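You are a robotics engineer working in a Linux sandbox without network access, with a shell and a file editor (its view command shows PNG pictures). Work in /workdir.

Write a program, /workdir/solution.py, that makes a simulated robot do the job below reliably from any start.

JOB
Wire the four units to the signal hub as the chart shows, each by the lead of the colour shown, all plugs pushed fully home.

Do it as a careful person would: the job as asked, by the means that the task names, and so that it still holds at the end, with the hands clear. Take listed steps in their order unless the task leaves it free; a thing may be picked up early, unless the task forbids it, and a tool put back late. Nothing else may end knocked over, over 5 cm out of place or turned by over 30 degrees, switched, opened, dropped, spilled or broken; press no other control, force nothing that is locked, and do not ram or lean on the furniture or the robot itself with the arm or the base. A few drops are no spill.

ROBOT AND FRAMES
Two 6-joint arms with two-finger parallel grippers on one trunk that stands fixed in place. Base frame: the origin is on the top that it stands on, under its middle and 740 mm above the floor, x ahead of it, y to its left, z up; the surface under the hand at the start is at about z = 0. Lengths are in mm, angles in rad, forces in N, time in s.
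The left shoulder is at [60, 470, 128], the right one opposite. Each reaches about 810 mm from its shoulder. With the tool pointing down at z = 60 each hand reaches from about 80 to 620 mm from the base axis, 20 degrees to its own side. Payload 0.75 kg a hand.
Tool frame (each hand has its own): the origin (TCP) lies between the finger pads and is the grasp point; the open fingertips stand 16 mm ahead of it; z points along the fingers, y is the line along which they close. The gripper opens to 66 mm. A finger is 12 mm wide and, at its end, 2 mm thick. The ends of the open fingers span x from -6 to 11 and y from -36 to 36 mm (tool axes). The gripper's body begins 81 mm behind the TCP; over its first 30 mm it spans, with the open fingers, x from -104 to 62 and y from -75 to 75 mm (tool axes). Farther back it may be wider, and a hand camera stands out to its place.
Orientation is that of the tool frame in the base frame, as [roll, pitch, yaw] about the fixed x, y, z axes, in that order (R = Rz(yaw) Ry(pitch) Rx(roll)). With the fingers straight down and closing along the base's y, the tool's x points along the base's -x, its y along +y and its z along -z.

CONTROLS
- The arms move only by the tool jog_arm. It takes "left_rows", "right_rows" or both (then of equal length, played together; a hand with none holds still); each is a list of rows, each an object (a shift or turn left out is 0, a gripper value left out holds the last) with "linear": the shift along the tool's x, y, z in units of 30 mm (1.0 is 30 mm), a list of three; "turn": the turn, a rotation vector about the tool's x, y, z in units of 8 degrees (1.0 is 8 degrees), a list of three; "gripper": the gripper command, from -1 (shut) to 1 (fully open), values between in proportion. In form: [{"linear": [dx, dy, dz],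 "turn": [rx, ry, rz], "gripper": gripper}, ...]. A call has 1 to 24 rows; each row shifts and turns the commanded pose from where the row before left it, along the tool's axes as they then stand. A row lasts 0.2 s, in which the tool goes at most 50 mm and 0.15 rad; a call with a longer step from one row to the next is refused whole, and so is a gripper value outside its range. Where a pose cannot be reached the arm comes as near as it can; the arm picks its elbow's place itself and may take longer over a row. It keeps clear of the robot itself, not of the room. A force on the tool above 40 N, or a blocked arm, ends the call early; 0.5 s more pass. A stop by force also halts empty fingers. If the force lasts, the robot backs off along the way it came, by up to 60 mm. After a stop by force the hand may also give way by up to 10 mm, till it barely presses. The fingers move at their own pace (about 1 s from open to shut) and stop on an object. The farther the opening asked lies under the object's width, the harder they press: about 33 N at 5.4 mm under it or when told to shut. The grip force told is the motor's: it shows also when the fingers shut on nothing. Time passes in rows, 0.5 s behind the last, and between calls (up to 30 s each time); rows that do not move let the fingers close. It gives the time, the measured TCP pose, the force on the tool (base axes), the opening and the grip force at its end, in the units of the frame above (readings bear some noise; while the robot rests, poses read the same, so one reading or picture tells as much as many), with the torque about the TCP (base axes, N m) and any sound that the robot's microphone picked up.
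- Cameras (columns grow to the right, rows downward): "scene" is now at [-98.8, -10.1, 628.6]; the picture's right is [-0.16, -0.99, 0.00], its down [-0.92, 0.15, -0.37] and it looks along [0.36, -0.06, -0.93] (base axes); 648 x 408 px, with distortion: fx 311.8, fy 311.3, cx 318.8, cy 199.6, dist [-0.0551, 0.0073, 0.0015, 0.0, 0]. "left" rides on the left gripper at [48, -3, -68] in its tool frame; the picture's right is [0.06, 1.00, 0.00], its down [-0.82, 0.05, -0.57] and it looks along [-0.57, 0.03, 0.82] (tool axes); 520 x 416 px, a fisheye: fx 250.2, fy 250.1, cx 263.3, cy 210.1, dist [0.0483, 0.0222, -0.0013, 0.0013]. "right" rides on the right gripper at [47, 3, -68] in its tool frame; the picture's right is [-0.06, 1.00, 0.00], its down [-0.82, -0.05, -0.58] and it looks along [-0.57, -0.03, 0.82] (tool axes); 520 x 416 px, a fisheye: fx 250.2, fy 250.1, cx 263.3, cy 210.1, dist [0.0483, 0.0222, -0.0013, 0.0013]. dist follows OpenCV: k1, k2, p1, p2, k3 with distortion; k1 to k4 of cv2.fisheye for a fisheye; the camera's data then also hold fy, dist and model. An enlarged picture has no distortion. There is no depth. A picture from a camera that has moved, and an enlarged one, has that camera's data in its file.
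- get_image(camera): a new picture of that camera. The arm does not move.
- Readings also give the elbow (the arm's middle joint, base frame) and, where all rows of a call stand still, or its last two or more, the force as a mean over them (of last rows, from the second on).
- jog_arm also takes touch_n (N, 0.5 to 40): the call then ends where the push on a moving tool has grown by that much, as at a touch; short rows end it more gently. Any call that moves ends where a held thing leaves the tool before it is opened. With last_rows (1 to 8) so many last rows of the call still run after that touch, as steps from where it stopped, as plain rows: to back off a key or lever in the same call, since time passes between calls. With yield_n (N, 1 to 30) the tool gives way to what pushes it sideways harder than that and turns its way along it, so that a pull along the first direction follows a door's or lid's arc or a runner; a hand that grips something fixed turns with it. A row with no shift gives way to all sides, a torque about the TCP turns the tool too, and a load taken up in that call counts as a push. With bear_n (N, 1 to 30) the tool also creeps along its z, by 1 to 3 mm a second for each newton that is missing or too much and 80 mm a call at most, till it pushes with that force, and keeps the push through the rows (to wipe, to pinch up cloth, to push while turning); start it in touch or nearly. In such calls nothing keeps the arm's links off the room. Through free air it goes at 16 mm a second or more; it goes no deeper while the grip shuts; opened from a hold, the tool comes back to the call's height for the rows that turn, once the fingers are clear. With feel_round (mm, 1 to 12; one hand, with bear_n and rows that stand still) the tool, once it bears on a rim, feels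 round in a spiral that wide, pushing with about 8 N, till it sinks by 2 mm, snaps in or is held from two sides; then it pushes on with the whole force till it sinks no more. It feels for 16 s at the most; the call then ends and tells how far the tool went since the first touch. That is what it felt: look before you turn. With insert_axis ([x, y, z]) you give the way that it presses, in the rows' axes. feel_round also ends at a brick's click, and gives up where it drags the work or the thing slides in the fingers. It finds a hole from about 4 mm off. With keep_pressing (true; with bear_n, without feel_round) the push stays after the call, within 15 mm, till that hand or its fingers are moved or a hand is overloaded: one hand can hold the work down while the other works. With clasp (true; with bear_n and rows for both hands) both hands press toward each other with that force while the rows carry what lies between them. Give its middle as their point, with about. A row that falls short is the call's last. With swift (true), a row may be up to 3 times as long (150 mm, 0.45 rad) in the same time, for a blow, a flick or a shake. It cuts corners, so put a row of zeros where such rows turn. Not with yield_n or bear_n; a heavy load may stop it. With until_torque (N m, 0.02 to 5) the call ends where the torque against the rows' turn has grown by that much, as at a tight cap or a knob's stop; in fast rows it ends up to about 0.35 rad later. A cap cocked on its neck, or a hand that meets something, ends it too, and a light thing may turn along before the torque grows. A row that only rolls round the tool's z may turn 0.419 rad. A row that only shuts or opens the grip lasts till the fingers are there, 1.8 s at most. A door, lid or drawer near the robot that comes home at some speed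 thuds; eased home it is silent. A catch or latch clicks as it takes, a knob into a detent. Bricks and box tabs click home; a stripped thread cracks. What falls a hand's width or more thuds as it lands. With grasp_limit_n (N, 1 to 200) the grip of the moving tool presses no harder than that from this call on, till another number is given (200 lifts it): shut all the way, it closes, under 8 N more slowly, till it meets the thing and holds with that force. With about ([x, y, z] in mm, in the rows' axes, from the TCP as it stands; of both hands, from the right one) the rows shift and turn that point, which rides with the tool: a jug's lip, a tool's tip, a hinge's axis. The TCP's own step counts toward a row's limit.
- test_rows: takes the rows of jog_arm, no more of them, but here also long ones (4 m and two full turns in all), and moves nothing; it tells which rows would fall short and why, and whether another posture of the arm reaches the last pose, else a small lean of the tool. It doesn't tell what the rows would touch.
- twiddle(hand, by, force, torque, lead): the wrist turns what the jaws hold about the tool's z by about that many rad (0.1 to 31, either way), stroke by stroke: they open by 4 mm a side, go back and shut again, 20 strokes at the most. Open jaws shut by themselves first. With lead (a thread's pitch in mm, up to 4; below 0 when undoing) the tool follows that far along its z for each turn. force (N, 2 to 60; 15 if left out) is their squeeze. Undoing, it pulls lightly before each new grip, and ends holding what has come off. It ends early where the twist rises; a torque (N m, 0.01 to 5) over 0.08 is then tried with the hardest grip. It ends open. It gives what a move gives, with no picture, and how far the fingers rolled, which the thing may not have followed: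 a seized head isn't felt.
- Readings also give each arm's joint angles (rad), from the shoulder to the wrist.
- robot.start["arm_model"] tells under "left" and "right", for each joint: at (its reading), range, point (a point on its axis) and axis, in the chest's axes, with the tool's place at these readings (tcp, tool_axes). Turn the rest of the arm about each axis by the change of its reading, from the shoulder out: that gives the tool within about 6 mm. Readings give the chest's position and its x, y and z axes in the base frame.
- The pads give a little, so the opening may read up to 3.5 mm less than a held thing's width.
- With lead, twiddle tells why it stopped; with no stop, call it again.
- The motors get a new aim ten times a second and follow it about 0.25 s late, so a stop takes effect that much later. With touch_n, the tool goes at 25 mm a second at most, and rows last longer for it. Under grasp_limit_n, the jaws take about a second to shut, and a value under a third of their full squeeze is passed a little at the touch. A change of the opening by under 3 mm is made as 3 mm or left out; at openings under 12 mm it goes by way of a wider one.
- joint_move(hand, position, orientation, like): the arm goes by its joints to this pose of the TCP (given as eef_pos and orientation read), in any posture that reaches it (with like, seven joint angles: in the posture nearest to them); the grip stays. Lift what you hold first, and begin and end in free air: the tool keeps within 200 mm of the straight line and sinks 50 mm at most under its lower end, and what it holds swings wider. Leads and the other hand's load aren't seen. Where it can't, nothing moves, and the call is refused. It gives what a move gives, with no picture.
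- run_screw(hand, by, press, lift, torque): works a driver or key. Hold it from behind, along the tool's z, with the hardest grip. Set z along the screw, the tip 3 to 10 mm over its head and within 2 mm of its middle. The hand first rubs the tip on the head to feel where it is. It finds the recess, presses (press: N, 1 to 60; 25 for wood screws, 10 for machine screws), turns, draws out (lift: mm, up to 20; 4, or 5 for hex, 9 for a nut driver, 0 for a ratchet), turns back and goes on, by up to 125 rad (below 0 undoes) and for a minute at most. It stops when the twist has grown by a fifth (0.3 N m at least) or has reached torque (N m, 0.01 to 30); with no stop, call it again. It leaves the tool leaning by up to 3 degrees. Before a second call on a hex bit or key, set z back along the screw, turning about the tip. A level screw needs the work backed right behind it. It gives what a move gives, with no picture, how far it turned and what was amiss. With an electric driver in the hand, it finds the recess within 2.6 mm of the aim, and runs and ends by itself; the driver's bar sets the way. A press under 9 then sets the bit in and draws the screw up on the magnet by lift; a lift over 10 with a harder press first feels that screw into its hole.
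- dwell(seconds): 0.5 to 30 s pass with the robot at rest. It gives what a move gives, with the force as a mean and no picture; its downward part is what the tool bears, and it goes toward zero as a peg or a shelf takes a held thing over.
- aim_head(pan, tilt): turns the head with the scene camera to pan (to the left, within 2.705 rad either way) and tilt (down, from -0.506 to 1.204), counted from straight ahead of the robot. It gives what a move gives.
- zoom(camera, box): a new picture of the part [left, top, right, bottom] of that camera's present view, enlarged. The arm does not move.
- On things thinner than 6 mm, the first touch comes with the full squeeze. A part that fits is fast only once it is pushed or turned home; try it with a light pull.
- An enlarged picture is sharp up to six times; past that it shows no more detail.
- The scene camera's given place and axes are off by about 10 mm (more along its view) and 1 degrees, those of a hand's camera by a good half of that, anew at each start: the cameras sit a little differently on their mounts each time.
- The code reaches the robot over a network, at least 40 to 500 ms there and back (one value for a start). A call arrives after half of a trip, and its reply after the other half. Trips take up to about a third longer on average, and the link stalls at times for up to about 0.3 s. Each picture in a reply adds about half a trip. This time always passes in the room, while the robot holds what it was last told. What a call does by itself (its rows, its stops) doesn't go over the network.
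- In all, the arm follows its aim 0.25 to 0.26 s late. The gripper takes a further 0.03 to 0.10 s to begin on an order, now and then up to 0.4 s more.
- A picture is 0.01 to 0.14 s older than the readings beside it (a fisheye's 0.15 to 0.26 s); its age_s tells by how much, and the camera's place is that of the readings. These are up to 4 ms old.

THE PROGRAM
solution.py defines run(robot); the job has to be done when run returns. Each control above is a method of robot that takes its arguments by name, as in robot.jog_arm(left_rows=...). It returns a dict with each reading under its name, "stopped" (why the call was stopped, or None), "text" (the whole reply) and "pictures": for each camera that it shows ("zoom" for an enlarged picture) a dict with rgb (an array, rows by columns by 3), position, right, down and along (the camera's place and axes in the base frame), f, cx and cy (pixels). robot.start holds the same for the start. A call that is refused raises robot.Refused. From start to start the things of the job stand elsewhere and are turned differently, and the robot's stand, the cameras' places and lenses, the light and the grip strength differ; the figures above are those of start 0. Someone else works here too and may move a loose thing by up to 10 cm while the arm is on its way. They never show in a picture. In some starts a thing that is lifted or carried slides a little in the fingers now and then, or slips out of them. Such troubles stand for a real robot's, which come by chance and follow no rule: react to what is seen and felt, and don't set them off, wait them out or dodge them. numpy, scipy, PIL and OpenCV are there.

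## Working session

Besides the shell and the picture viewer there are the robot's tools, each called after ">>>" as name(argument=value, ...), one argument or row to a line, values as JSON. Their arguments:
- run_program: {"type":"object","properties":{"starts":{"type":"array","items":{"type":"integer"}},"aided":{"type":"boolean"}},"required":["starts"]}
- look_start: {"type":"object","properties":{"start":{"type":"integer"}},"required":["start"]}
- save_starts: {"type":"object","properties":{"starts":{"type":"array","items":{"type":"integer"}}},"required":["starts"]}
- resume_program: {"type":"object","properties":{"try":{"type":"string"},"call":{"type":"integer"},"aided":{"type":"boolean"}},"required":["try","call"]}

Start 0 reads:
time: 0.0
left_eef_pos: [322.7, 141.7, 234.6]
left_orientation: [3.131, -0.011, 3.135]
left_wrist_force: [-0.6, -0.8, 0.5]
left_moment: [0.0, -0.04, -0.02]
left_width: 66.0
left_grasp_force: 0.2
left_joint angles: [0.895, 0.223, 0.0, 1.257, 0.002, 1.677, 0.888]
left_elbow: [137.8, 373.1, 406.9]
right_eef_pos: [280.8, -67.9, 280.3]
right_orientation: [-3.128, -0.009, -3.138]
right_wrist_force: [0.7, -0.2, 0.7]
right_moment: [0.0, 0.0, 0.0]
right_width: 66.0
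right_grasp_force: 0.0
right_joint angles: [1.068, 0.438, 0.0, 0.773, 0.0, 1.948, 1.065]
right_elbow: [146.9, -310.8, 373.9]
chest position: [-0.3, -0.1, 128.0]
chest axes: [[1.0, -0.0004, 0.0], [0.0004, 1.0, 0.0], [0.0, 0.0, 1.0]]
head pan, tilt: [-0.164, 1.194]
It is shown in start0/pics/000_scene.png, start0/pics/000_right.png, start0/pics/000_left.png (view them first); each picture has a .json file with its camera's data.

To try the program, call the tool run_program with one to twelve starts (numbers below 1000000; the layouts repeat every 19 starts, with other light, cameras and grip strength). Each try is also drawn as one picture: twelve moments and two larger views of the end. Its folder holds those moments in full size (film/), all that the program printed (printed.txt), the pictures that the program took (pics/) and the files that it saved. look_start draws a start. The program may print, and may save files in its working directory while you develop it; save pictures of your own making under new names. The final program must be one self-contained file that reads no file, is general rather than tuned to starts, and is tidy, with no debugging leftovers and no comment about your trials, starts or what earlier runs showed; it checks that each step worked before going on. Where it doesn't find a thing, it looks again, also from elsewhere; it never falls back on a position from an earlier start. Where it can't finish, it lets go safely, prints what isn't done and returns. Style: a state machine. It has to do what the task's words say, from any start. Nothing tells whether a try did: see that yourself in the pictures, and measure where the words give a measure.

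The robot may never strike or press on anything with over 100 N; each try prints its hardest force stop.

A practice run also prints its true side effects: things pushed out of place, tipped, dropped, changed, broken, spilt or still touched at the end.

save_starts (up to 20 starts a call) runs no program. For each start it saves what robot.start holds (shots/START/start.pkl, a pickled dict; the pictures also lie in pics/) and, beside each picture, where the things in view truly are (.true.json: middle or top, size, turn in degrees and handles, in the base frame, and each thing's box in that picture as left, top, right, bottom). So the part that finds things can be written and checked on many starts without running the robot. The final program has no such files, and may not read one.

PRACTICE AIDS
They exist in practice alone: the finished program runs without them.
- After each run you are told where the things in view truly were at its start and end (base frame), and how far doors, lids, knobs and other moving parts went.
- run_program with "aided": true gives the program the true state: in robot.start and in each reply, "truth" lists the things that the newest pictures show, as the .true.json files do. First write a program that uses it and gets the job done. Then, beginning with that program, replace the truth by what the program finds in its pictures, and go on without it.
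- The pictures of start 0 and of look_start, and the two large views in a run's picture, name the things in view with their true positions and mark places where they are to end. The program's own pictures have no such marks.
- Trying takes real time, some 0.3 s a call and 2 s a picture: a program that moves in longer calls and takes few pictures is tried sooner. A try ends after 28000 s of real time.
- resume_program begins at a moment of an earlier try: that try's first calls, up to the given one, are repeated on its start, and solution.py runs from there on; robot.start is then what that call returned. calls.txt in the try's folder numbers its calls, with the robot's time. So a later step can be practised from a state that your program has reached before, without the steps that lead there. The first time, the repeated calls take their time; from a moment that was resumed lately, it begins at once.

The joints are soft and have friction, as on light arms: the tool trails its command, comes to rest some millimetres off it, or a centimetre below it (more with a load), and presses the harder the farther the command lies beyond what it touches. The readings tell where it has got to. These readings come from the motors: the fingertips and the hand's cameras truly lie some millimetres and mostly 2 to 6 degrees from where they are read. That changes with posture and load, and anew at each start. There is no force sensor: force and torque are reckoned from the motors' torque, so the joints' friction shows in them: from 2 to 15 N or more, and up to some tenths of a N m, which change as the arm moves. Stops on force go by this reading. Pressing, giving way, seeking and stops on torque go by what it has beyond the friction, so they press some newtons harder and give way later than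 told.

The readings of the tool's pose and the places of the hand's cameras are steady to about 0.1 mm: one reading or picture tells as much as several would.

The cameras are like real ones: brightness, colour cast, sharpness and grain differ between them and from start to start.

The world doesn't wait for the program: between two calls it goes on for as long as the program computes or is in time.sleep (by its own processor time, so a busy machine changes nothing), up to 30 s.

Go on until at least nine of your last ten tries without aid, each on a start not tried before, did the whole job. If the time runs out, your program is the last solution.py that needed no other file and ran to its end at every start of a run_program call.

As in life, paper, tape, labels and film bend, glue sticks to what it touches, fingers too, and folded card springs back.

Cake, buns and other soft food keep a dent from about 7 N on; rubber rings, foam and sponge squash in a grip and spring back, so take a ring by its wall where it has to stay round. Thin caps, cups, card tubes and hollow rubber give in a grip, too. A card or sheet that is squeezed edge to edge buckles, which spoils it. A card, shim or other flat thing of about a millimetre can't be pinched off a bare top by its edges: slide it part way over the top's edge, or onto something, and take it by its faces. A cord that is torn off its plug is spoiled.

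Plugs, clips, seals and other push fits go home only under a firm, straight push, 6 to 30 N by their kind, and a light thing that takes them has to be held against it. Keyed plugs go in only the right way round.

```bash
cd /workdir; ls -laR . | head -50; cat start0/pics/*.json; nproc; free -g; python3 -V
```

```text
.:
total 16
drwxr-xr-x  4 agent agent 4096 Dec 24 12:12 .
drwxr-xr-x 22 root  root  4096 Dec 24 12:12 ..
drwxr-xr-x  2 agent agent 4096 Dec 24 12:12 pics
drwxr-xr-x  3 agent agent 4096 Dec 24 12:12 start0

./pics:
total 8
drwxr-xr-x 2 agent agent 4096 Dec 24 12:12 .
drwxr-xr-x 4 agent agent 4096 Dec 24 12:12 ..

./start0:
total 12
drwxr-xr-x 3 agent agent 4096 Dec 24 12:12 .
drwxr-xr-x 4 agent agent 4096 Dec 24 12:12 ..
drwxr-xr-x 2 agent agent 4096 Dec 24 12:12 pics

./start0/pics:
total 960
drwxr-xr-x 2 agent agent   4096 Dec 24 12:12 .
drwxr-xr-x 3 agent agent   4096 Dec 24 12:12 ..
-rw-r--r-- 1 agent agent    271 Jan  1  1970 000_left.json
-rw-r--r-- 1 agent agent 299555 Jan  1  1970 000_left.png
-rw-r--r-- 1 agent agent    273 Jan  1  1970 000_right.json
-rw-r--r-- 1 agent agent 295086 Jan  1  1970 000_right.png
-rw-r--r-- 1 agent agent    271 Jan  1  1970 000_scene.json
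-rw-r--r-- 1 agent agent 357481 Jan  1  1970 000_scene.png
{"position": [276.4, 138.6, 302.9], "right": [-0.0531, 0.9985, 0.0114], "down": [0.8223, 0.0373, 0.5677], "along": [0.5665, 0.0395, -0.8232], "f": 250.2, "cx": 263.3, "cy": 210.1, "fy": 250.1, "dist": [0.0483, 0.0222, -0.0013, 0.0013], "model": "fisheye", "age_s": 0.174}{"position": [234.0, -63.8, 349.2], "right": [0.0565, 0.9983, -0.0145], "down": [0.8203, -0.0381, 0.5707], "along": [0.5691, -0.0442, -0.8211], "f": 250.2, "cx": 263.3, "cy": 210.1, "fy": 250.1, "dist": [0.0483, 0.0222, -0.0013, 0.0013], "model": "fisheye", "age_s": 0.247}{"position": [-98.8, -10.1, 628.6], "right": [-0.1643, -0.9864, 0.0], "down": [-0.9169, 0.1527, -0.3688], "along": [0.3638, -0.0606, -0.9295], "f": 311.8, "cx": 318.8, "cy": 199.6, "fy": 311.3, "dist": [-0.0551, 0.0073, 0.0015, 0.0, 0], "model": "radial", "age_s": 0.032}2
               total        used        free      shared  buff/cache   available
Mem:               3           0           3           0           0           3
Swap:              0           0           0
Python 3.13.15
```

View /workdir/start0/pics/000_scene.png

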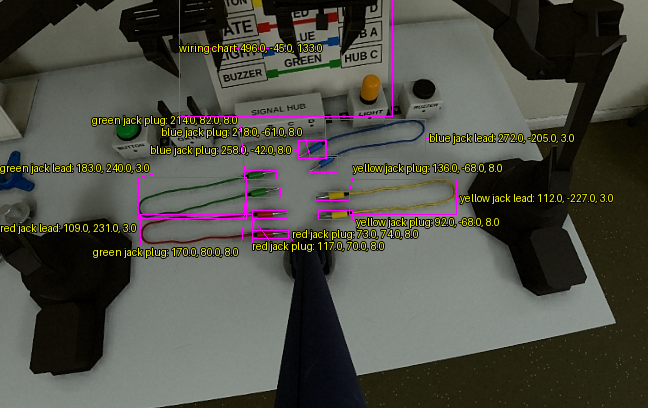

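View /workdir/start0/pics/000_left.png

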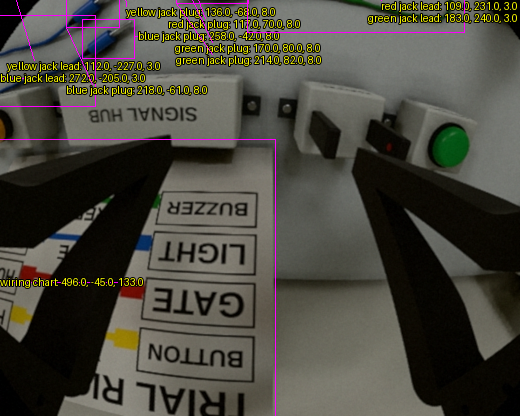

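View /workdir/start0/pics/000_right.png

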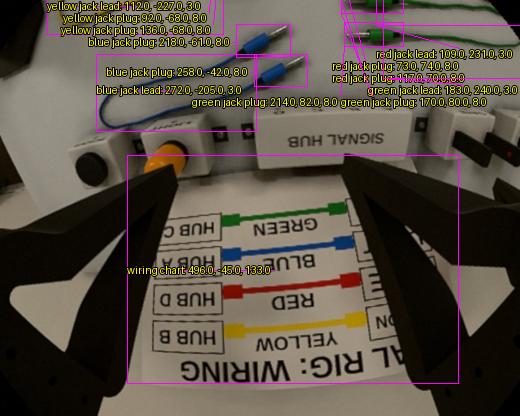

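>>> save_starts(
  starts=[0,1,2,3,4,5,6,7,8,9,10,11,12,13,14,15,16,17,18],
)

```text
shots/0: start.pkl, pics/000_scene.true.json, pics/000_right.true.json, pics/000_left.true.json
shots/1: start.pkl, pics/000_scene.true.json, pics/000_right.true.json, pics/000_left.true.json
shots/2: start.pkl, pics/000_scene.true.json, pics/000_right.true.json, pics/000_left.true.json
shots/3: start.pkl, pics/000_scene.true.json, pics/000_right.true.json, pics/000_left.true.json
shots/4: start.pkl, pics/000_scene.true.json, pics/000_right.true.json, pics/000_left.true.json
shots/5: start.pkl, pics/000_scene.true.json, pics/000_right.true.json, pics/000_left.true.json
shots/6: start.pkl, pics/000_scene.true.json, pics/000_right.true.json, pics/000_left.true.json
shots/7: start.pkl, pics/000_scene.true.json, pics/000_right.true.json, pics/000_left.true.json
shots/8: start.pkl, pics/000_scene.true.json, pics/000_right.true.json, pics/000_left.true.json
shots/9: start.pkl, pics/000_scene.true.json, pics/000_right.true.json, pics/000_left.true.json
shots/10: start.pkl, pics/000_scene.true.json, pics/000_right.true.json, pics/000_left.true.json
shots/11: start.pkl, pics/000_scene.true.json, pics/000_right.true.json, pics/000_left.true.json
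shots/12: start.pkl, pics/000_scene.true.json, pics/000_right.true.json, pics/000_left.true.json
shots/13: start.pkl, pics/000_scene.true.json, pics/000_right.true.json, pics/000_left.true.json
shots/14: start.pkl, pics/000_scene.true.json, pics/000_right.true.json, pics/000_left.true.json
shots/15: start.pkl, pics/000_scene.true.json, pics/000_right.true.json, pics/000_left.true.json
shots/16: start.pkl, pics/000_scene.true.json, pics/000_right.true.json, pics/000_left.true.json
shots/17: start.pkl, pics/000_scene.true.json, pics/000_right.true.json, pics/000_left.true.json
shots/18: start.pkl, pics/000_scene.true.json, pics/000_right.true.json, pics/000_left.true.json
```

>>> look_start(
  start=1,
)

```text
time: 0.0
left_eef_pos: [298.7, 189.1, 282.9]
left_orientation: [3.131, -0.009, 3.138]
left_wrist_force: [0.3, 0.0, -0.4]
left_moment: [0.03, 0.04, -0.02]
left_width: 65.9
left_grasp_force: 0.0
left_joint angles: [0.866, 0.059, 0.0, 1.314, 0.0, 1.782, 0.862]
left_elbow: [110.0, 411.0, 424.0]
right_eef_pos: [324.7, -137.6, 234.9]
right_orientation: [-3.129, -0.012, -3.14]
right_wrist_force: [-0.2, -0.5, -0.2]
right_moment: [0.0, 0.01, 0.04]
right_width: 65.9
right_grasp_force: 0.0
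right_joint angles: [0.899, 0.243, 0.0, 1.229, 0.002, 1.688, 0.895]
right_elbow: [140.9, -367.9, 405.0]
chest position: [0.0, -0.0, 128.0]
chest axes: [[1.0, -0.0004, 0.0], [0.0004, 1.0, 0.0], [0.0, 0.0, 1.0]]
head pan, tilt: [0.061, 1.059]
pictures: runs/002_start1/pics/000_scene.png, runs/002_start1/pics/000_right.png, runs/002_start1/pics/000_left.png
```

```bash
cd /workdir; ls shots/0 shots/0/pics; cat shots/0/pics/000_scene.true.json; echo; python3 -c "
import pickle
d=pickle.load(open('shots/0/start.pkl','rb'))
for k,v in d.items():
    if k=='pictures':
        for c,p in v.items():
            print(c,{a:(b if a!='rgb' else b.shape) for a,b in p.items()})
    else: print(k,repr(v))
"; pip list 2>/dev/null
```

```text
shots/0:
pics
start.pkl

shots/0/pics:
000_left.json
000_left.png
000_left.true.json
000_right.json
000_right.png
000_right.true.json
000_scene.json
000_scene.png
000_scene.true.json
{"time_s": 0.0, "things": [{"name": "yellow jack lead", "centre": [112.0, -227.0, 3.0], "corners": [[97.0, -334.0, 2.0], [129.0, -335.0, 2.0], [136.0, -103.0, 7.0], [92.0, -103.0, 7.0]], "top_z": 8.0, "box": [349, 179, 456, 214]}, {"name": "yellow jack plug", "centre": [92.0, -68.0, 8.0], "size": [15.0, 15.0, 74.0], "yaw": 9.0, "tilt": 90, "foot_top_z": [0.0, 15.0], "box": [318, 210, 352, 219]}, {"name": "yellow jack plug", "centre": [136.0, -68.0, 8.0], "size": [15.0, 15.0, 74.0], "yaw": 4.0, "tilt": 90, "foot_top_z": [0.0, 15.0], "box": [315, 191, 349, 200]}, {"name": "red jack lead", "centre": [109.0, 231.0, 3.0], "corners": [[120.0, 105.0, 7.0], [134.0, 339.0, 2.0], [103.0, 343.0, 2.0], [76.0, 109.0, 7.0]], "top_z": 8.0, "box": [140, 214, 252, 245]}, {"name": "red jack plug", "centre": [73.0, 74.0, 8.0], "size": [15.0, 15.0, 74.0], "yaw": 171.0, "tilt": 90, "foot_top_z":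 [0.0, 15.0], "box": [252, 230, 288, 238]}, {"name": "red jack plug", "centre": [117.0, 70.0, 8.0], "size": [15.0, 15.0, 74.0], "yaw": -1.0, "tilt": 90, "foot_top_z": [0.0, 15.0], "box": [252, 210, 287, 218]}, {"name": "blue jack lead", "centre": [272.0, -205.0, 3.0], "corners": [[266.0, -312.0, 2.0], [297.0, -310.0, 2.0], [272.0, -74.0, 7.0], [233.0, -93.0, 7.0]], "top_z": 8.0, "box": [325, 119, 425, 157]}, {"name": "blue jack plug", "centre": [218.0, -61.0, 8.0], "size": [15.0, 15.0, 74.0], "yaw": -158.0, "tilt": 90, "foot_top_z": [0.0, 15.0], "box": [309, 155, 337, 172]}, {"name": "blue jack plug", "centre": [258.0, -42.0, 8.0], "size": [15.0, 15.0, 74.0], "yaw": 175.0, "tilt": 90, "foot_top_z": [0.0, 15.0], "box": [298, 140, 326, 158]}, {"name": "green jack lead", "centre": [183.0, 240.0, 3.0], "corners": [[168.0, 115.0, 7.0], [212.0, 117.0, 7.0], [192.0, 351.0, 2.0], [158.0, 346.0, 2.0]], "top_z": 8.0, "box": [138, 177, 246, 218]}, {"name": "green jack plug", "centre": [170.0, 80.0, 8.0], "size": [15.0, 15.0, 74.0], "yaw": 171.0, "tilt": 90, "foot_top_z": [0.0, 15.0], "box": [245, 187, 280, 197]}, {"name": "green jack plug", "centre": [214.0, 82.0, 8.0], "size": [15.0, 15.0, 74.0], "yaw": 6.0, "tilt": 90, "foot_top_z": [0.0, 15.0], "box": [244, 170, 276, 179]}, {"name": "wiring chart", "centre": [496.0, -45.0, 133.0], "size": [420.0, 193.0, 265.0], "yaw": -87.0, "tilt": 0, "foot_top_z": [0.0, 265.0], "box": [179, -20, 392, 116]}]}
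stopped None
text 'time: 0.0\nleft_eef_pos: [322.7, 141.7, 234.6]\nleft_orientation: [3.131, -0.011, 3.135]\nleft_wrist_force: [-0.6, -0.8, 0.5]\nleft_moment: [0.0, -0.04, -0.02]\nleft_width: 66.0\nleft_grasp_force: 0.2\nleft_joint angles: [0.895, 0.223, 0.0, 1.257, 0.002, 1.677, 0.888]\nleft_elbow: [137.8, 373.1, 406.9]\nright_eef_pos: [280.8, -67.9, 280.3]\nright_orientation: [-3.128, -0.009, -3.138]\nright_wrist_force: [0.7, -0.2, 0.7]\nright_moment: [0.0, 0.0, 0.0]\nright_width: 66.0\nright_grasp_force: 0.0\nright_joint angles: [1.068, 0.438, 0.0, 0.773, 0.0, 1.948, 1.065]\nright_elbow: [146.9, -310.8, 373.9]\nchest position: [-0.3, -0.1, 128.0]\nchest axes: [[1.0, -0.0004, 0.0], [0.0004, 1.0, 0.0], [0.0, 0.0, 1.0]]\nhead pan, tilt: [-0.164, 1.194]'
time 0.0
left_eef_pos [322.7, 141.7, 234.6]
left_orientation [3.131, -0.011, 3.135]
left_wrist_force [-0.6, -0.8, 0.5]
left_moment [0.0, -0.04, -0.02]
left_width 66.0
left_grasp_force 0.2
left_joint angles [0.895, 0.223, 0.0, 1.257, 0.002, 1.677, 0.888]
left_elbow [137.8, 373.1, 406.9]
right_eef_pos [280.8, -67.9, 280.3]
right_orientation [-3.128, -0.009, -3.138]
right_wrist_force [0.7, -0.2, 0.7]
right_moment [0.0, 0.0, 0.0]
right_width 66.0
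right_grasp_force 0.0
right_joint angles [1.068, 0.438, 0.0, 0.773, 0.0, 1.948, 1.065]
right_elbow [146.9, -310.8, 373.9]
chest position [-0.3, -0.1, 128.0]
chest axes [[1.0, -0.0004, 0.0], [0.0004, 1.0, 0.0], [0.0, 0.0, 1.0]]
head pan, tilt [-0.164, 1.194]
scene {'position': array([-98.8, -10.1, 628.6]), 'right': array([-0.1643, -0.9864,  0.    ]), 'down': array([-0.9169,  0.1527, -0.3688]), 'along': array([ 0.3638, -0.0606, -0.9295]), 'f': 311.8, 'cx': 318.8, 'cy': 199.6, 'fy': 311.3, 'dist': array([-0.0551,  0.0073,  0.0015,  0.    ,  0.    ]), 'model': 'radial', 'age_s': 0.032, 'rgb': (408, 648, 3)}
right {'position': array([234. , -63.8, 349.2]), 'right': array([ 0.0565,  0.9983, -0.0145]), 'down': array([ 0.8203, -0.0381,  0.5707]), 'along': array([ 0.5691, -0.0442, -0.8211]), 'f': 250.2, 'cx': 263.3, 'cy': 210.1, 'fy': 250.1, 'dist': array([ 0.0483,  0.0222, -0.0013,  0.0013]), 'model': 'fisheye', 'age_s': 0.247, 'rgb': (416, 520, 3)}
left {'position': array([276.4, 138.6, 302.9]), 'right': array([-0.0531,  0.9985,  0.0114]), 'down': array([0.8223, 0.0373, 0.5677]), 'along': array([ 0.5665,  0.0395, -0.8232]), 'f': 250.2, 'cx': 263.3, 'cy': 210.1, 'fy': 250.1, 'dist': array([ 0.0483,  0.0222, -0.0013,  0.0013]), 'model': 'fisheye', 'age_s': 0.174, 'rgb': (416, 520, 3)}
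arm_model {'left': {'at': [0.89483, 0.2241, 0.0, 1.25611, 0.00227, 1.67726, 0.8875], 'range': [[-3.05433, 3.05433], [-1.81514, 1.22173], [0.0, 0.0], [0.03491, 3.10669], [-3.05433, 3.05433], [-1.8326, 2.19911], [-3.05433, 3.05433]], 'point': [[60.0, 470.0, -48.0], [60.0, 470.0, 0.0], [60.0, 470.0, 0.0], [138.0, 372.7, 279.3], [262.6, 217.3, 297.4], [325.0, 139.6, 306.4], [323.7, 140.8, 201.7]], 'axis': [[0.0, 0.0, -1.0], [0.7801, 0.6256, 0.0], [0.0, 0.0, 0.0], [0.7801, 0.6256, 0.0], [-0.623, 0.7769, -0.0904], [0.7803, 0.6254, -0.0022], [0.0117, -0.011, 0.9999]], 'slides': [False, False, False, False, False, False, False], 'tcp': [322.7, 141.8, 106.7], 'tool_axes': [[-0.9999, 0.0067, 0.011], [0.0068, 0.9999, 0.0109], [-0.0109, 0.011, -0.9999]]}, 'right': {'at': [1.06867, 0.43878, 0.0, 0.77248, 0.0007, 1.94709, 1.06465], 'range': [[-3.05433, 3.05433], [-1.81514, 1.22173], [0.0, 0.0], [0.03491, 3.10669], [-3.05433, 3.05433], [-1.8326, 2.19911], [-3.05433, 3.05433]], 'point': [[60.0, -470.0, -48.0], [60.0, -470.0, 0.0], [60.0, -470.0, 0.0], [147.3, -311.0, 246.3], [237.4, -146.9, 316.7], [282.5, -64.9, 351.9], [281.6, -66.4, 247.1]], 'axis': [[0.0, 0.0, 1.0], [-0.8765, 0.4814, 0.0], [0.0, 0.0, 0.0], [-0.8765, 0.4814, 0.0], [0.4506, 0.8205, 0.3518], [-0.8767, 0.4811, 0.0007], [-0.0087, -0.0143, -0.9999]], 'slides': [False, False, False, False, False, False, False], 'tcp': [280.8, -67.7, 152.2], 'tool_axes': [[-1.0, -0.0033, 0.0079], [-0.0034, 0.9999, -0.0142], [-0.0079, -0.0143, -0.9999]]}}
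```

View /workdir/runs/002_start1/pics/000_scene.png

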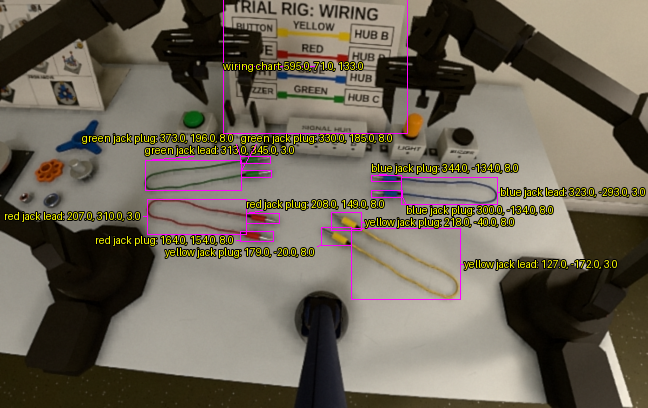

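View /workdir/tmp/sc0.png

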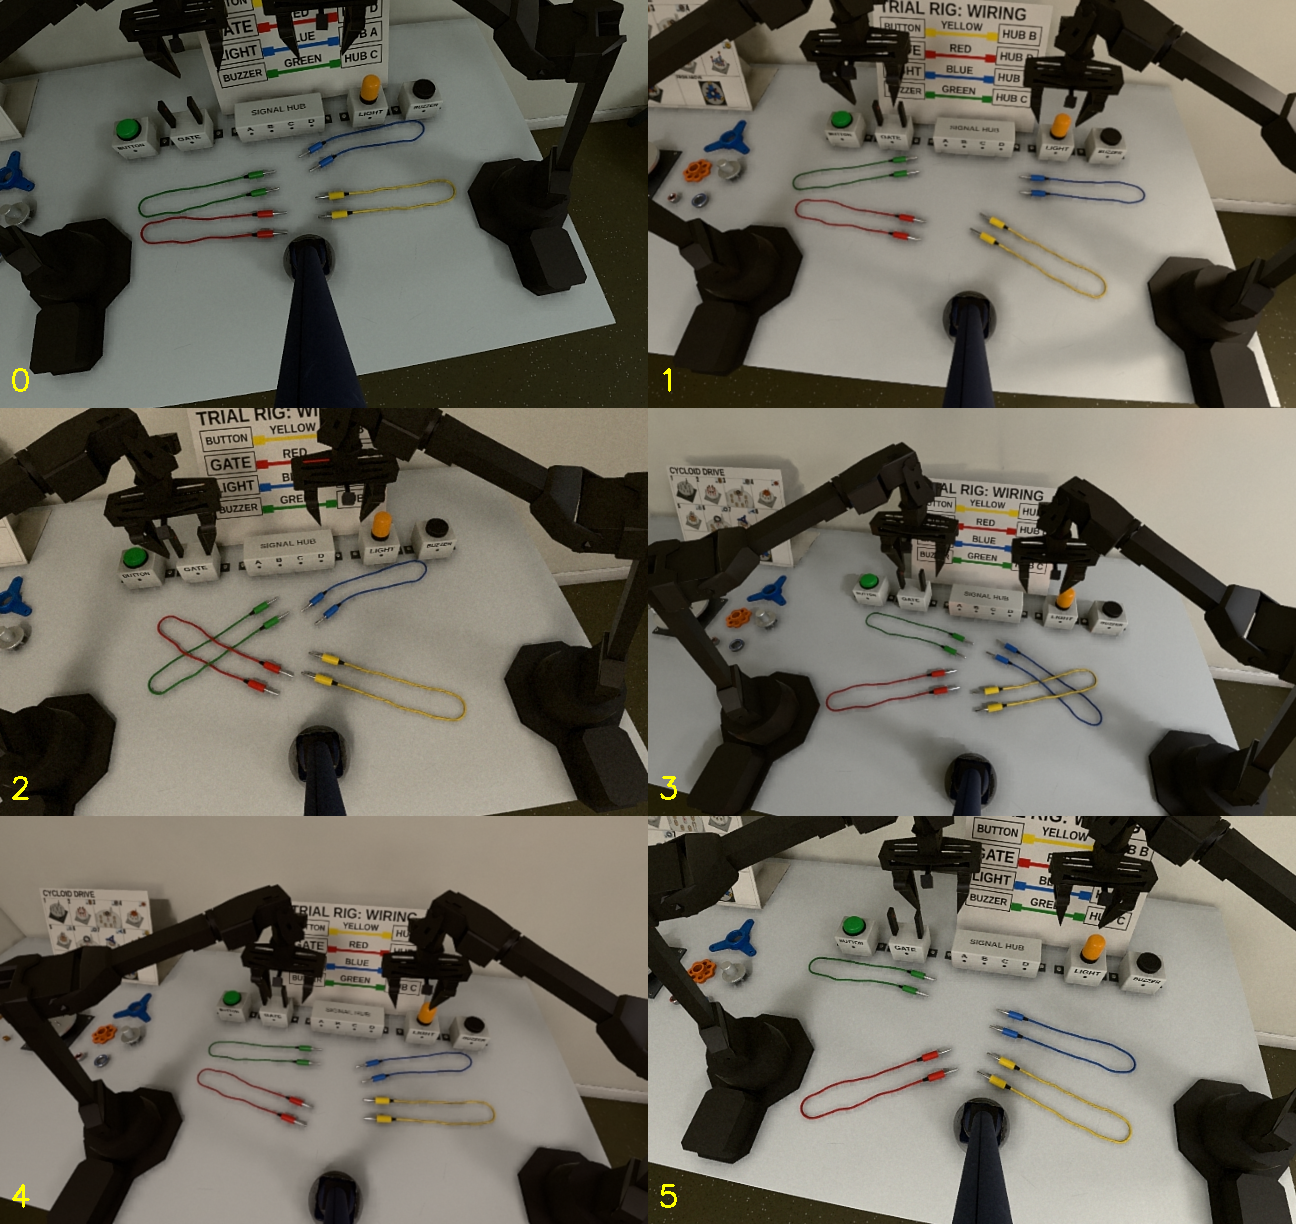

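View /workdir/tmp/sc6.png

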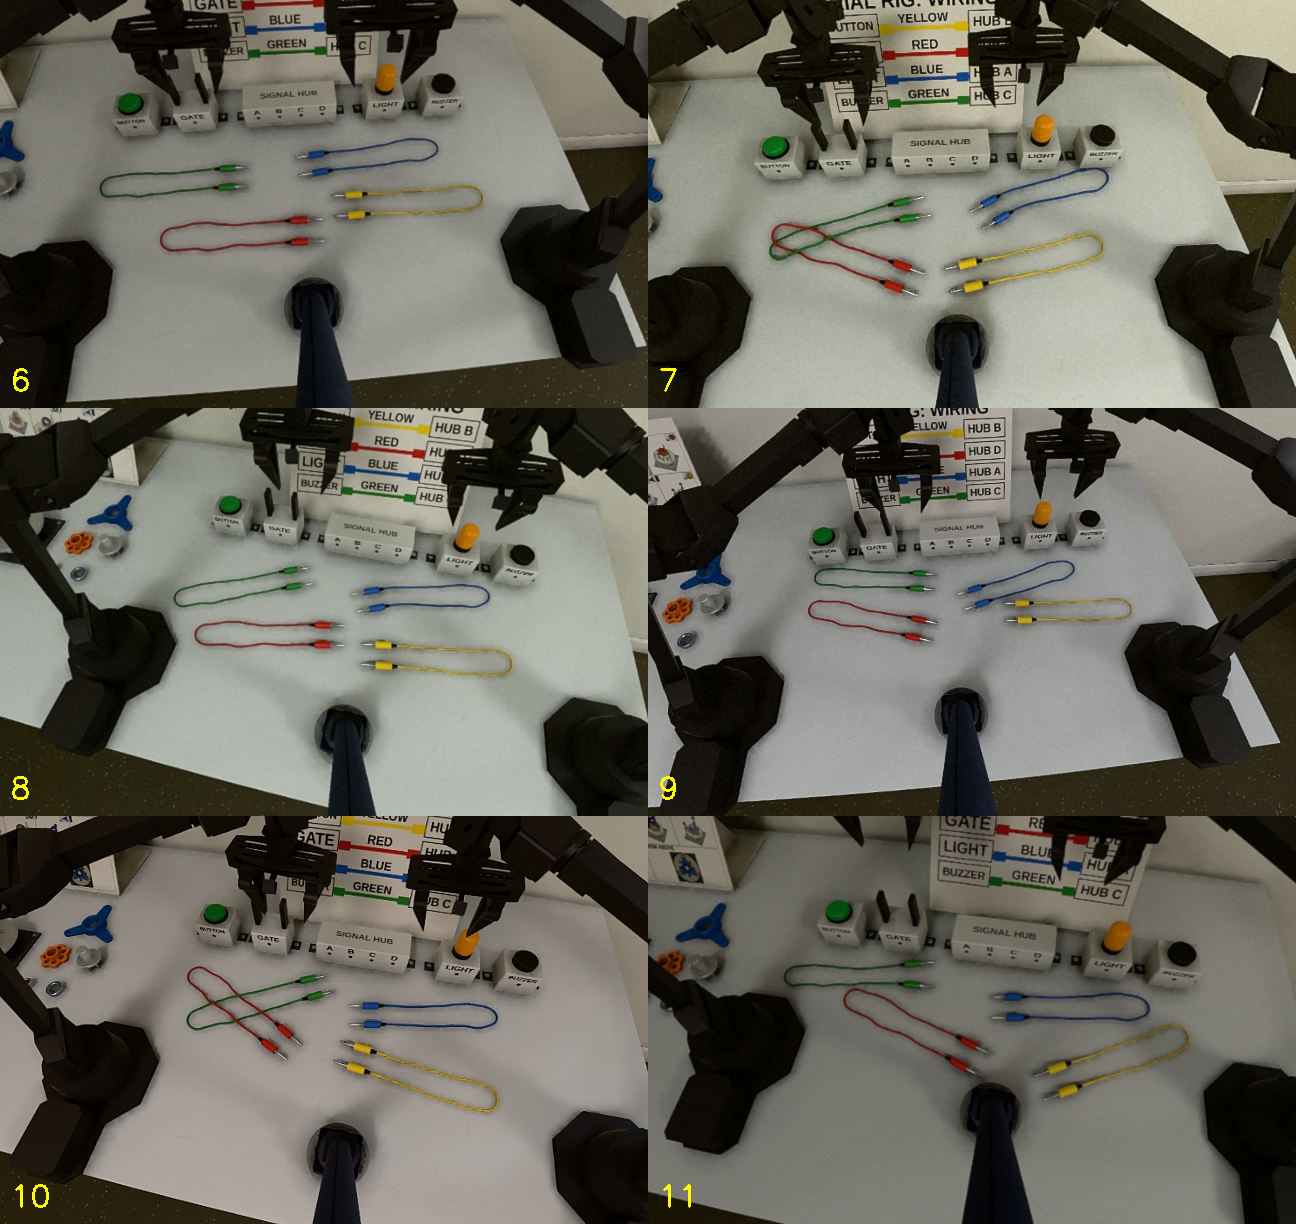

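View /workdir/tmp/sc12.png

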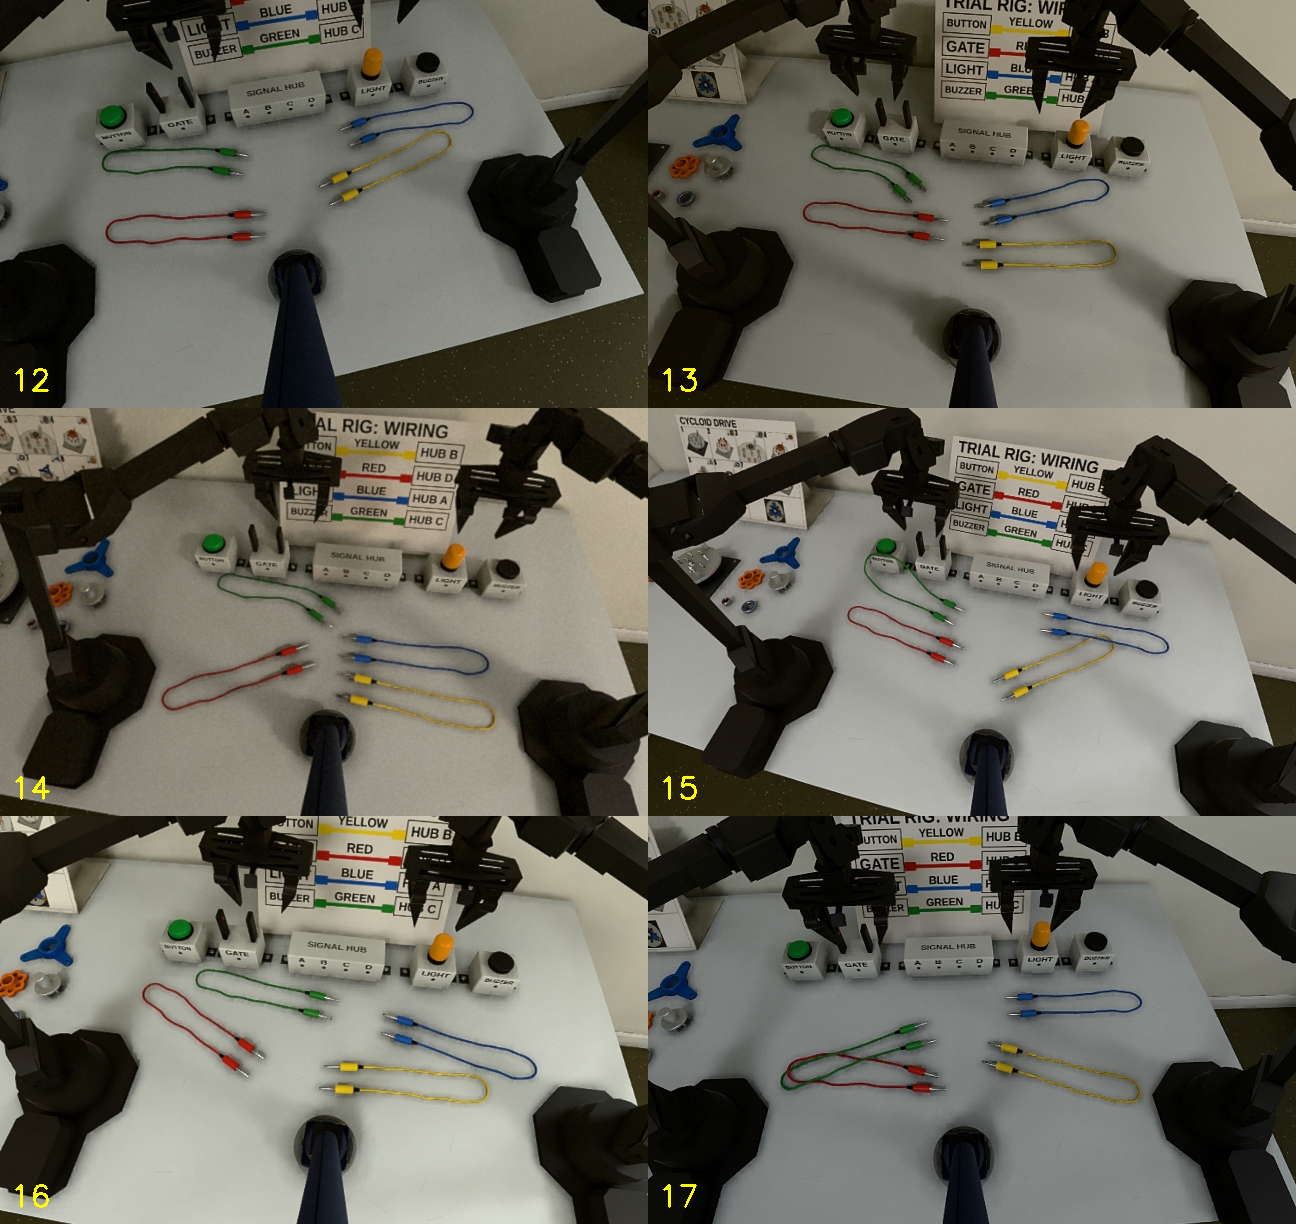

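```bash
cd /workdir; python3 -c "
import json,pickle
for i in range(19):
    d=pickle.load(open(f'shots/{i}/start.pkl','rb'))
    print(i,d['left_eef_pos'],d['right_eef_pos'],d['head pan, tilt'],d['pictures']['scene']['position'],d['pictures']['scene']['f'],d['pictures']['left']['f'], d['chest position'])
    T={}
    for c in ['scene','left','right']:
        for t in json.load(open(f'shots/{i}/pics/000_{c}.true.json'))['things']:
            T[(t['name'],tuple(t['centre']))]=t
    print('   ',[(k[0].replace(' jack plug',''),[int(x) for x in k[1]]) for k in T if 'lead' not in k[0]], [T[k]['yaw'] for k in T if 'chart' in k[0]])
"
```

```text
0 [322.7, 141.7, 234.6] [280.8, -67.9, 280.3] [-0.164, 1.194] [-98.8 -10.1 628.6] 311.8 250.2 [-0.3, -0.1, 128.0]
    [('yellow', [92, -68, 8]), ('yellow', [136, -68, 8]), ('red', [73, 74, 8]), ('red', [117, 70, 8]), ('blue', [218, -61, 8]), ('blue', [258, -42, 8]), ('green', [170, 80, 8]), ('green', [214, 82, 8]), ('wiring chart', [496, -45, 133])] [-87.0]
1 [298.7, 189.1, 282.9] [324.7, -137.6, 234.9] [0.061, 1.059] [-86.9   4.5 637.6] 307.0 250.2 [0.0, -0.0, 128.0]
    [('yellow', [179, -20, 8]), ('yellow', [218, -40, 8]), ('red', [164, 154, 8]), ('red', [208, 149, 8]), ('blue', [300, -134, 8]), ('blue', [344, -134, 8]), ('green', [330, 185, 8]), ('green', [373, 196, 8]), ('wiring chart', [595, 71, 133])] [-91.0]
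2 [304.7, 178.7, 235.5] [341.8, -87.2, 234.5] [-0.108, 1.044] [-85.9  -8.  638.8] 346.3 250.2 [0.1, 0.1, 128.1]
    [('yellow', [144, -15, 8]), ('yellow', [184, -34, 8]), ('red', [139, 96, 7]), ('red', [172, 65, 7]), ('blue', [283, -49, 8]), ('blue', [318, -23, 8]), ('green', [280, 63, 7]), ('green', [320, 85, 7]), ('wiring chart', [600, -11, 133])] [-91.0]
3 [322.0, 144.6, 265.7] [338.0, -99.1, 234.6] [0.141, 0.915] [-76.9  11.8 649. ] 284.9 250.2 [-0.2, -0.0, 128.3]
    [('yellow', [156, -24, 7]), ('yellow', [195, -13, 7]), ('red', [182, 89, 8]), ('red', [224, 103, 8]), ('blue', [287, -32, 8]), ('blue', [323, -53, 8]), ('green', [287, 86, 8]), ('green', [329, 72, 8]), ('wiring chart', [615, 51, 133])] [-90.0]
4 [320.0, 148.5, 234.7] [334.9, -111.0, 234.3] [0.143, 0.871] [-74.   12.5 652.8] 275.1 250.2 [-0.0, -0.0, 127.9]
    [('yellow', [178, -81, 8]), ('yellow', [221, -76, 8]), ('red', [145, 116, 8]), ('red', [188, 107, 8]), ('blue', [278, -68, 8]), ('blue', [318, -50, 8]), ('green', [297, 112, 8]), ('green', [342, 114, 8]), ('wiring chart', [596, 15, 133])] [-89.0]
5 [325.7, 134.5, 234.7] [331.4, -120.8, 234.4] [0.182, 1.096] [-90.8  12.8 635. ] 326.5 250.2 [-0.1, -0.2, 128.1]
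    [('yellow', [96, -12, 8]), ('yellow', [138, -26, 8]), ('red', [91, 94, 8]), ('red', [130, 115, 8]), ('blue', [205, -25, 8]), ('blue', [248, -34, 8]), ('green', [273, 192, 8]), ('green', [317, 184, 8]), ('wiring chart', [558, -85, 133])] [-93.0]
6 [316.2, 155.5, 234.9] [268.2, -107.1, 288.2] [-0.072, 1.117] [-91.5  -4.9 633.5] 356.2 250.2 [-0.0, 0.0, 128.0]
    [('yellow', [174, -87, 8]), ('yellow', [218, -87, 8]), ('red', [127, 8, 8]), ('red', [171, 7, 8]), ('blue', [275, -24, 8]), ('blue', [318, -20, 8]), ('green', [256, 148, 8]), ('green', [300, 148, 8]), ('wiring chart', [613, 20, 133])] [-91.0]
7 [312.7, 163.6, 234.7] [336.6, -104.7, 234.5] [-0.049, 1.044] [-85.6  -3.6 638.8] 361.9 250.2 [-0.2, 0.0, 127.9]
    [('yellow', [103, -23, 8]), ('yellow', [146, -14, 8]), ('red', [108, 101, 7]), ('red', [146, 88, 7]), ('blue', [236, -87, 8]), ('blue', [274, -66, 8]), ('green', [248, 79, 7]), ('green', [287, 94, 7]), ('wiring chart', [552, 47, 133])] [-89.0]
8 [321.6, 146.6, 279.2] [323.8, -139.4, 257.7] [0.215, 1.08] [-90.1  15.3 636.1] 331.7 250.2 [-0.1, -0.0, 128.0]
    [('yellow', [147, -46, 8]), ('yellow', [190, -40, 8]), ('red', [167, 63, 8]), ('red', [211, 72, 8]), ('blue', [271, -17, 8]), ('blue', [311, 1, 8]), ('green', [292, 156, 8]), ('green', [333, 173, 8]), ('wiring chart', [602, 26, 133])] [-86.0]
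9 [343.2, 79.5, 233.9] [357.1, -215.4, 235.1] [-0.086, 1.056] [-86.8  -6.3 637.9] 295.5 250.2 [-0.1, 0.1, 128.1]
    [('yellow', [199, -150, 8]), ('yellow', [243, -153, 8]), ('red', [176, 85, 8]), ('red', [218, 71, 8]), ('blue', [247, -59, 8]), ('blue', [290, -47, 8]), ('green', [304, 74, 8]), ('green', [348, 67, 8]), ('wiring chart', [600, 34, 133])] [-90.0]
10 [319.2, 150.9, 234.7] [335.4, -106.9, 233.9] [0.222, 1.052] [-88.1  16.2 638. ] 353.0 250.2 [-0.0, 0.0, 128.0]
    [('yellow', [165, 1, 8]), ('yellow', [209, -5, 8]), ('red', [172, 157, 8]), ('red', [209, 134, 8]), ('blue', [262, -17, 8]), ('blue', [305, -8, 8]), ('green', [312, 94, 8]), ('green', [350, 117, 8]), ('wiring chart', [616, 26, 133])] [-90.0]
11 [297.8, 190.2, 294.9] [340.1, -92.7, 234.3] [0.157, 1.152] [-95.2  10.4 631.1] 359.2 250.2 [-0.1, -0.1, 128.0]
    [('yellow', [60, -118, 8]), ('yellow', [99, -98, 8]), ('red', [79, 58, 8]), ('red', [122, 46, 8]), ('blue', [188, -12, 8]), ('blue', [231, -5, 8]), ('green', [229, 178, 8]), ('green', [279, 187, 8]), ('wiring chart', [515, -20, 133])] [-91.0]
12 [338.5, 99.4, 234.2] [356.8, -216.3, 234.9] [-0.201, 1.169] [-97.2 -12.7 630.1] 339.8 250.2 [0.1, 0.1, 128.0]
    [('yellow', [142, -123, 8]), ('yellow', [185, -112, 8]), ('red', [103, 80, 8]), ('red', [147, 72, 8]), ('blue', [263, -194, 8]), ('blue', [306, -185, 8]), ('green', [249, 103, 8]), ('green', [290, 85, 8]), ('wiring chart', [561, -58, 133])] [-90.0]
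13 [357.9, 215.0, 235.2] [335.9, -108.7, 258.4] [0.089, 1.021] [-84.1   6.8 640.4] 336.8 250.2 [-0.0, -0.0, 128.0]
    [('yellow', [145, -10, 8]), ('yellow', [188, -4, 8]), ('red', [191, 115, 8]), ('red', [235, 113, 8]), ('blue', [247, -34, 8]), ('blue', [287, -16, 8]), ('green', [289, 187, 8]), ('green', [324, 159, 8]), ('wiring chart', [615, -54, 133])] [-88.0]
14 [339.9, 93.4, 234.3] [344.4, -235.4, 235.5] [0.108, 1.045] [-86.2   8.1 638.6] 329.7 250.2 [-0.1, 0.1, 127.9]
    [('yellow', [82, -45, 8]), ('yellow', [126, -50, 8]), ('red', [133, 71, 8]), ('red', [173, 90, 8]), ('blue', [169, -48, 8]), ('blue', [213, -48, 8]), ('green', [255, 43, 8]), ('green', [292, 19, 8]), ('wiring chart', [558, -43, 133])] [-89.0]
15 [357.2, 215.9, 235.4] [327.6, -130.7, 234.5] [0.216, 0.979] [-82.5  17.  643.7] 295.3 250.2 [0.1, 0.1, 127.9]
    [('yellow', [141, -41, 8]), ('yellow', [176, -16, 8]), ('red', [184, 137, 8]), ('red', [227, 127, 8]), ('blue', [310, -113, 8]), ('blue', [357, -114, 8]), ('green', [289, 162, 7]), ('green', [332, 148, 8]), ('wiring chart', [600, 12, 133])] [-93.0]
16 [322.3, 142.6, 235.5] [325.9, -135.2, 234.3] [0.113, 1.058] [-87.1   8.4 637.7] 349.3 250.2 [0.1, 0.1, 127.9]
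    [('yellow', [107, -14, 8]), ('yellow', [151, -19, 8]), ('red', [128, 185, 8]), ('red', [166, 164, 8]), ('blue', [224, -121, 8]), ('blue', [266, -123, 8]), ('green', [256, 47, 8]), ('green', [300, 40, 8]), ('wiring chart', [560, 0, 133])] [-89.0]
17 [312.1, 164.9, 235.2] [330.4, -123.4, 234.9] [-0.044, 1.035] [-84.9  -3.2 639.4] 332.4 250.2 [0.2, -0.0, 127.9]
    [('yellow', [171, -76, 8]), ('yellow', [212, -91, 8]), ('red', [131, 67, 8]), ('red', [166, 78, 8]), ('blue', [291, -140, 8]), ('blue', [335, -139, 8]), ('green', [225, 86, 7]), ('green', [266, 102, 7]), ('wiring chart', [609, 31, 133])] [-90.0]
18 [307.5, 173.5, 235.9] [266.5, -110.2, 284.6] [0.168, 1.059] [-87.8  12.3 637.6] 343.4 250.2 [0.1, 0.1, 127.9]
    [('yellow', [143, -56, 8]), ('yellow', [178, -30, 8]), ('red', [176, 114, 7]), ('red', [213, 92, 7]), ('blue', [274, -65, 8]), ('blue', [308, -37, 8]), ('green', [274, 125, 8]), ('green', [314, 123, 8]), ('wiring chart', [618, 35, 133])] [-89.0]
```

```bash
cd /workdir; cat > lib0.py <<'EOF'
import numpy as np, cv2, pickle, time
from scipy.spatial.transform import Rotation as Rot

def pose(r, h):
    return np.array(r[h+'_eef_pos'], float), Rot.from_euler('xyz', r[h+'_orientation']).as_matrix()

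def rows_to(p0, R0, p1, R1, step=40., turn=0.13, grip=None, n=None):
    rv = Rot.from_matrix(R0.T @ R1).as_rotvec()
    if n is None:
        n = max(1, int(np.ceil(max(np.linalg.norm(p1-p0)/step, np.linalg.norm(rv)/turn))))
    rows = []
    for i in range(n):
        R = R0 @ Rot.from_rotvec(rv*i/n).as_matrix()
        row = dict(linear=(R.T @ (p1-p0)/n/30).tolist(), turn=(rv/n/np.radians(8)).tolist())
        if grip is not None: row['gripper'] = grip
        rows.append(row)
    return rows
DOWN = np.diag([-1., 1, -1])
def Rz(a): return Rot.from_euler('z', a, degrees=True).as_matrix()
def Ry(a): return Rot.from_euler('y', a, degrees=True).as_matrix()
def Rx(a): return Rot.from_euler('x', a, degrees=True).as_matrix()
EOF
cat lib0.py > solution.py; cat >> solution.py <<'EOF'
def run(robot):
    r = robot.start
    print(r.keys())
    print(r.get('truth'))
    L = pose(r,'left'); R = pose(r,'right')
    r = robot.jog_arm(left_rows=rows_to(*L, np.array([280,330,260.]), DOWN, n=10), right_rows=rows_to(*R, np.array([280,-330,260.]), DOWN, n=10))
    print(r['text']); print(r.keys(), r['pictures'].keys())
    r = robot.aim_head(pan=0, tilt=1.0)
    print(r['text']); print(r.keys(), r['pictures'].keys())
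    r = robot.get_image(camera='scene')
    print(r['text']); print(r.keys(), r['pictures'].keys())
    print(r.get('truth'))
    for box in ([100,80,208,148],[190,80,298,148],[260,80,368,148],[350,80,458,148],[210,0,430,120],[220,140,400,240]):
        r = robot.zoom(camera='scene', box=box)
        print(r['text']); print({k:(v if k!='rgb' else v.shape) for k,v in r['pictures']['zoom'].items()})
    r = robot.dwell(seconds=1)
    print(r['text'])
    for i in range(3):
        r = robot.jog_arm(left_rows=[{}], right_rows=[{}])
        print(r['text'])
EOF
```

```text
(no output)
```

>>> run_program(
  starts=[1],
  aided=true,
)

```text
start 1: the program ran to its end; ended at 8 s after 13 calls; force stops 0; side effects: none; picture: runs/003_start1/film.png
truly, at the start (base frame, mm): yellow jack lead middle [127.0, -172.0, 3.0]; yellow jack plug middle [179.0, -20.0, 8.0], turned -16.0 degrees; yellow jack plug middle [218.0, -40.0, 8.0], turned -21.0 degrees; red jack lead middle [207.0, 310.0, 3.0]; red jack plug middle [164.0, 154.0, 8.0], turned 169.0 degrees; red jack plug middle [208.0, 149.0, 8.0], turned -3.0 degrees; blue jack lead middle [323.0, -293.0, 3.0]; blue jack plug middle [300.0, -134.0, 8.0], turned 174.0 degrees; blue jack plug middle [344.0, -134.0, 8.0], turned 158.0 degrees; green jack lead middle [313.0, 345.0, 3.0]; green jack plug middle [330.0, 185.0, 8.0], turned -178.0 degrees; green jack plug middle [373.0, 196.0, 8.0], turned 17.0 degrees; wiring chart middle [595.0, 71.0, 133.0], turned -91.0 degrees
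truly, at the end (base frame, mm): yellow jack lead middle [127.0, -172.0, 3.0]; yellow jack plug middle [179.0, -20.0, 8.0], turned -16.0 degrees; yellow jack plug middle [218.0, -40.0, 8.0], turned -21.0 degrees; red jack lead middle [207.0, 310.0, 3.0]; red jack plug middle [164.0, 154.0, 8.0], turned 169.0 degrees; red jack plug middle [208.0, 149.0, 8.0], turned -3.0 degrees; blue jack lead middle [323.0, -293.0, 3.0]; blue jack plug middle [300.0, -134.0, 8.0], turned 174.0 degrees; blue jack plug middle [344.0, -134.0, 8.0], turned 158.0 degrees; green jack lead middle [313.0, 345.0, 3.0]; green jack plug middle [330.0, 185.0, 8.0], turned -178.0 degrees; green jack plug middle [373.0, 196.0, 8.0], turned 17.0 degrees; output hub middle [300.0, 625.0, 25.0], turned -90.0 degrees; large bearing middle [215.0, 670.0, 5.0], turned 180.0 degrees; wiring chart middle [595.0, 71.0, 133.0], turned -91.0 degrees
 [0.56, -0.321, 0.0, 1.798, 0.003, 1.667, 0.562]
left_elbow: [27.9, 490.2, 430.9]
right_eef_pos: [280.2, -328.5, 259.0]
right_orientation: [3.135, -0.002, 3.138]
right_wrist_force: [5.1, 4.9, 1.7]
right_mean force: [4.66, 3.76, 2.23]
right_moment: [0.05, -0.26, 0.0]
right_width: 65.9
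right_grasp_force: 0.1
right_joint angles: [0.565, -0.319, 0.0, 1.799, 0.007, 1.66, 0.569]
right_elbow: [28.0, -490.1, 432.1]
left joints allow a turn about the tool's z of: [3.491, -2.443]
right joints allow a turn about the tool's z of: [2.443, -3.491]
chest position: [0.0, -0.0, 128.0]
chest axes: [[1.0, 0.0, 0.0], [0.0, 1.0, 0.0], [0.0, 0.0, 1.0]]
head pan, tilt: [0.0, 1.0]
time: 7.4
left_eef_pos: [279.9, 331.2, 259.8]
left_orientation: [-3.14, -0.002, -3.138]
left_wrist_force: [4.0, -3.4, 4.4]
left_mean force: [5.02, -3.64, 3.43]
left_moment: [0.16, 0.09, -0.01]
left_width: 65.9
left_grasp_force: 0.0
left_joint angles: [0.56, -0.321, 0.0, 1.798, 0.003, 1.667, 0.562]
left_elbow: [27.9, 490.2, 430.9]
right_eef_pos: [280.1, -328.5, 259.0]
right_orientation: [3.135, -0.002, 3.138]
right_wrist_force: [3.8, 3.9, 2.3]
right_mean force: [4.84, 3.81, 2.02]
right_moment: [0.04, -0.18, -0.05]
right_width: 65.9
right_grasp_force: 0.0
right_joint angles: [0.565, -0.319, 0.0, 1.799, 0.007, 1.66, 0.569]
right_elbow: [28.0, -490.1, 432.1]
left joints allow a turn about the tool's z of: [3.491, -2.443]
right joints allow a turn about the tool's z of: [2.443, -3.491]
chest position: [0.0, -0.0, 128.0]
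chest axes: [[1.0, 0.0, 0.0], [0.0, 1.0, 0.0], [0.0, 0.0, 1.0]]
head pan, tilt: [0.0, 1.0]
time: 8.1
left_eef_pos: [279.9, 331.2, 259.7]
left_orientation: [-3.14, -0.002, -3.138]
left_wrist_force: [4.0, -3.4, 2.7]
left_mean force: [4.78, -3.29, 3.68]
left_moment: [0.14, 0.08, 0.02]
left_width: 65.9
left_grasp_force: 0.1
left_joint angles: [0.56, -0.321, 0.0, 1.799, 0.003, 1.667, 0.562]
left_elbow: [27.9, 490.2, 430.9]
right_eef_pos: [280.0, -328.6, 259.0]
right_orientation: [3.135, -0.002, 3.138]
right_wrist_force: [4.9, 3.2, 2.7]
right_mean force: [4.6, 3.15, 2.12]
right_moment: [0.04, -0.24, -0.02]
right_width: 65.9
right_grasp_force: 0.0
right_joint angles: [0.565, -0.319, 0.0, 1.799, 0.007, 1.66, 0.569]
right_elbow: [28.0, -490.1, 432.1]
left joints allow a turn about the tool's z of: [3.491, -2.443]
right joints allow a turn about the tool's z of: [2.443, -3.491]
chest position: [0.0, -0.0, 128.0]
chest axes: [[1.0, 0.0, 0.0], [0.0, 1.0, 0.0], [0.0, 0.0, 1.0]]
head pan, tilt: [0.0, 1.0]
```

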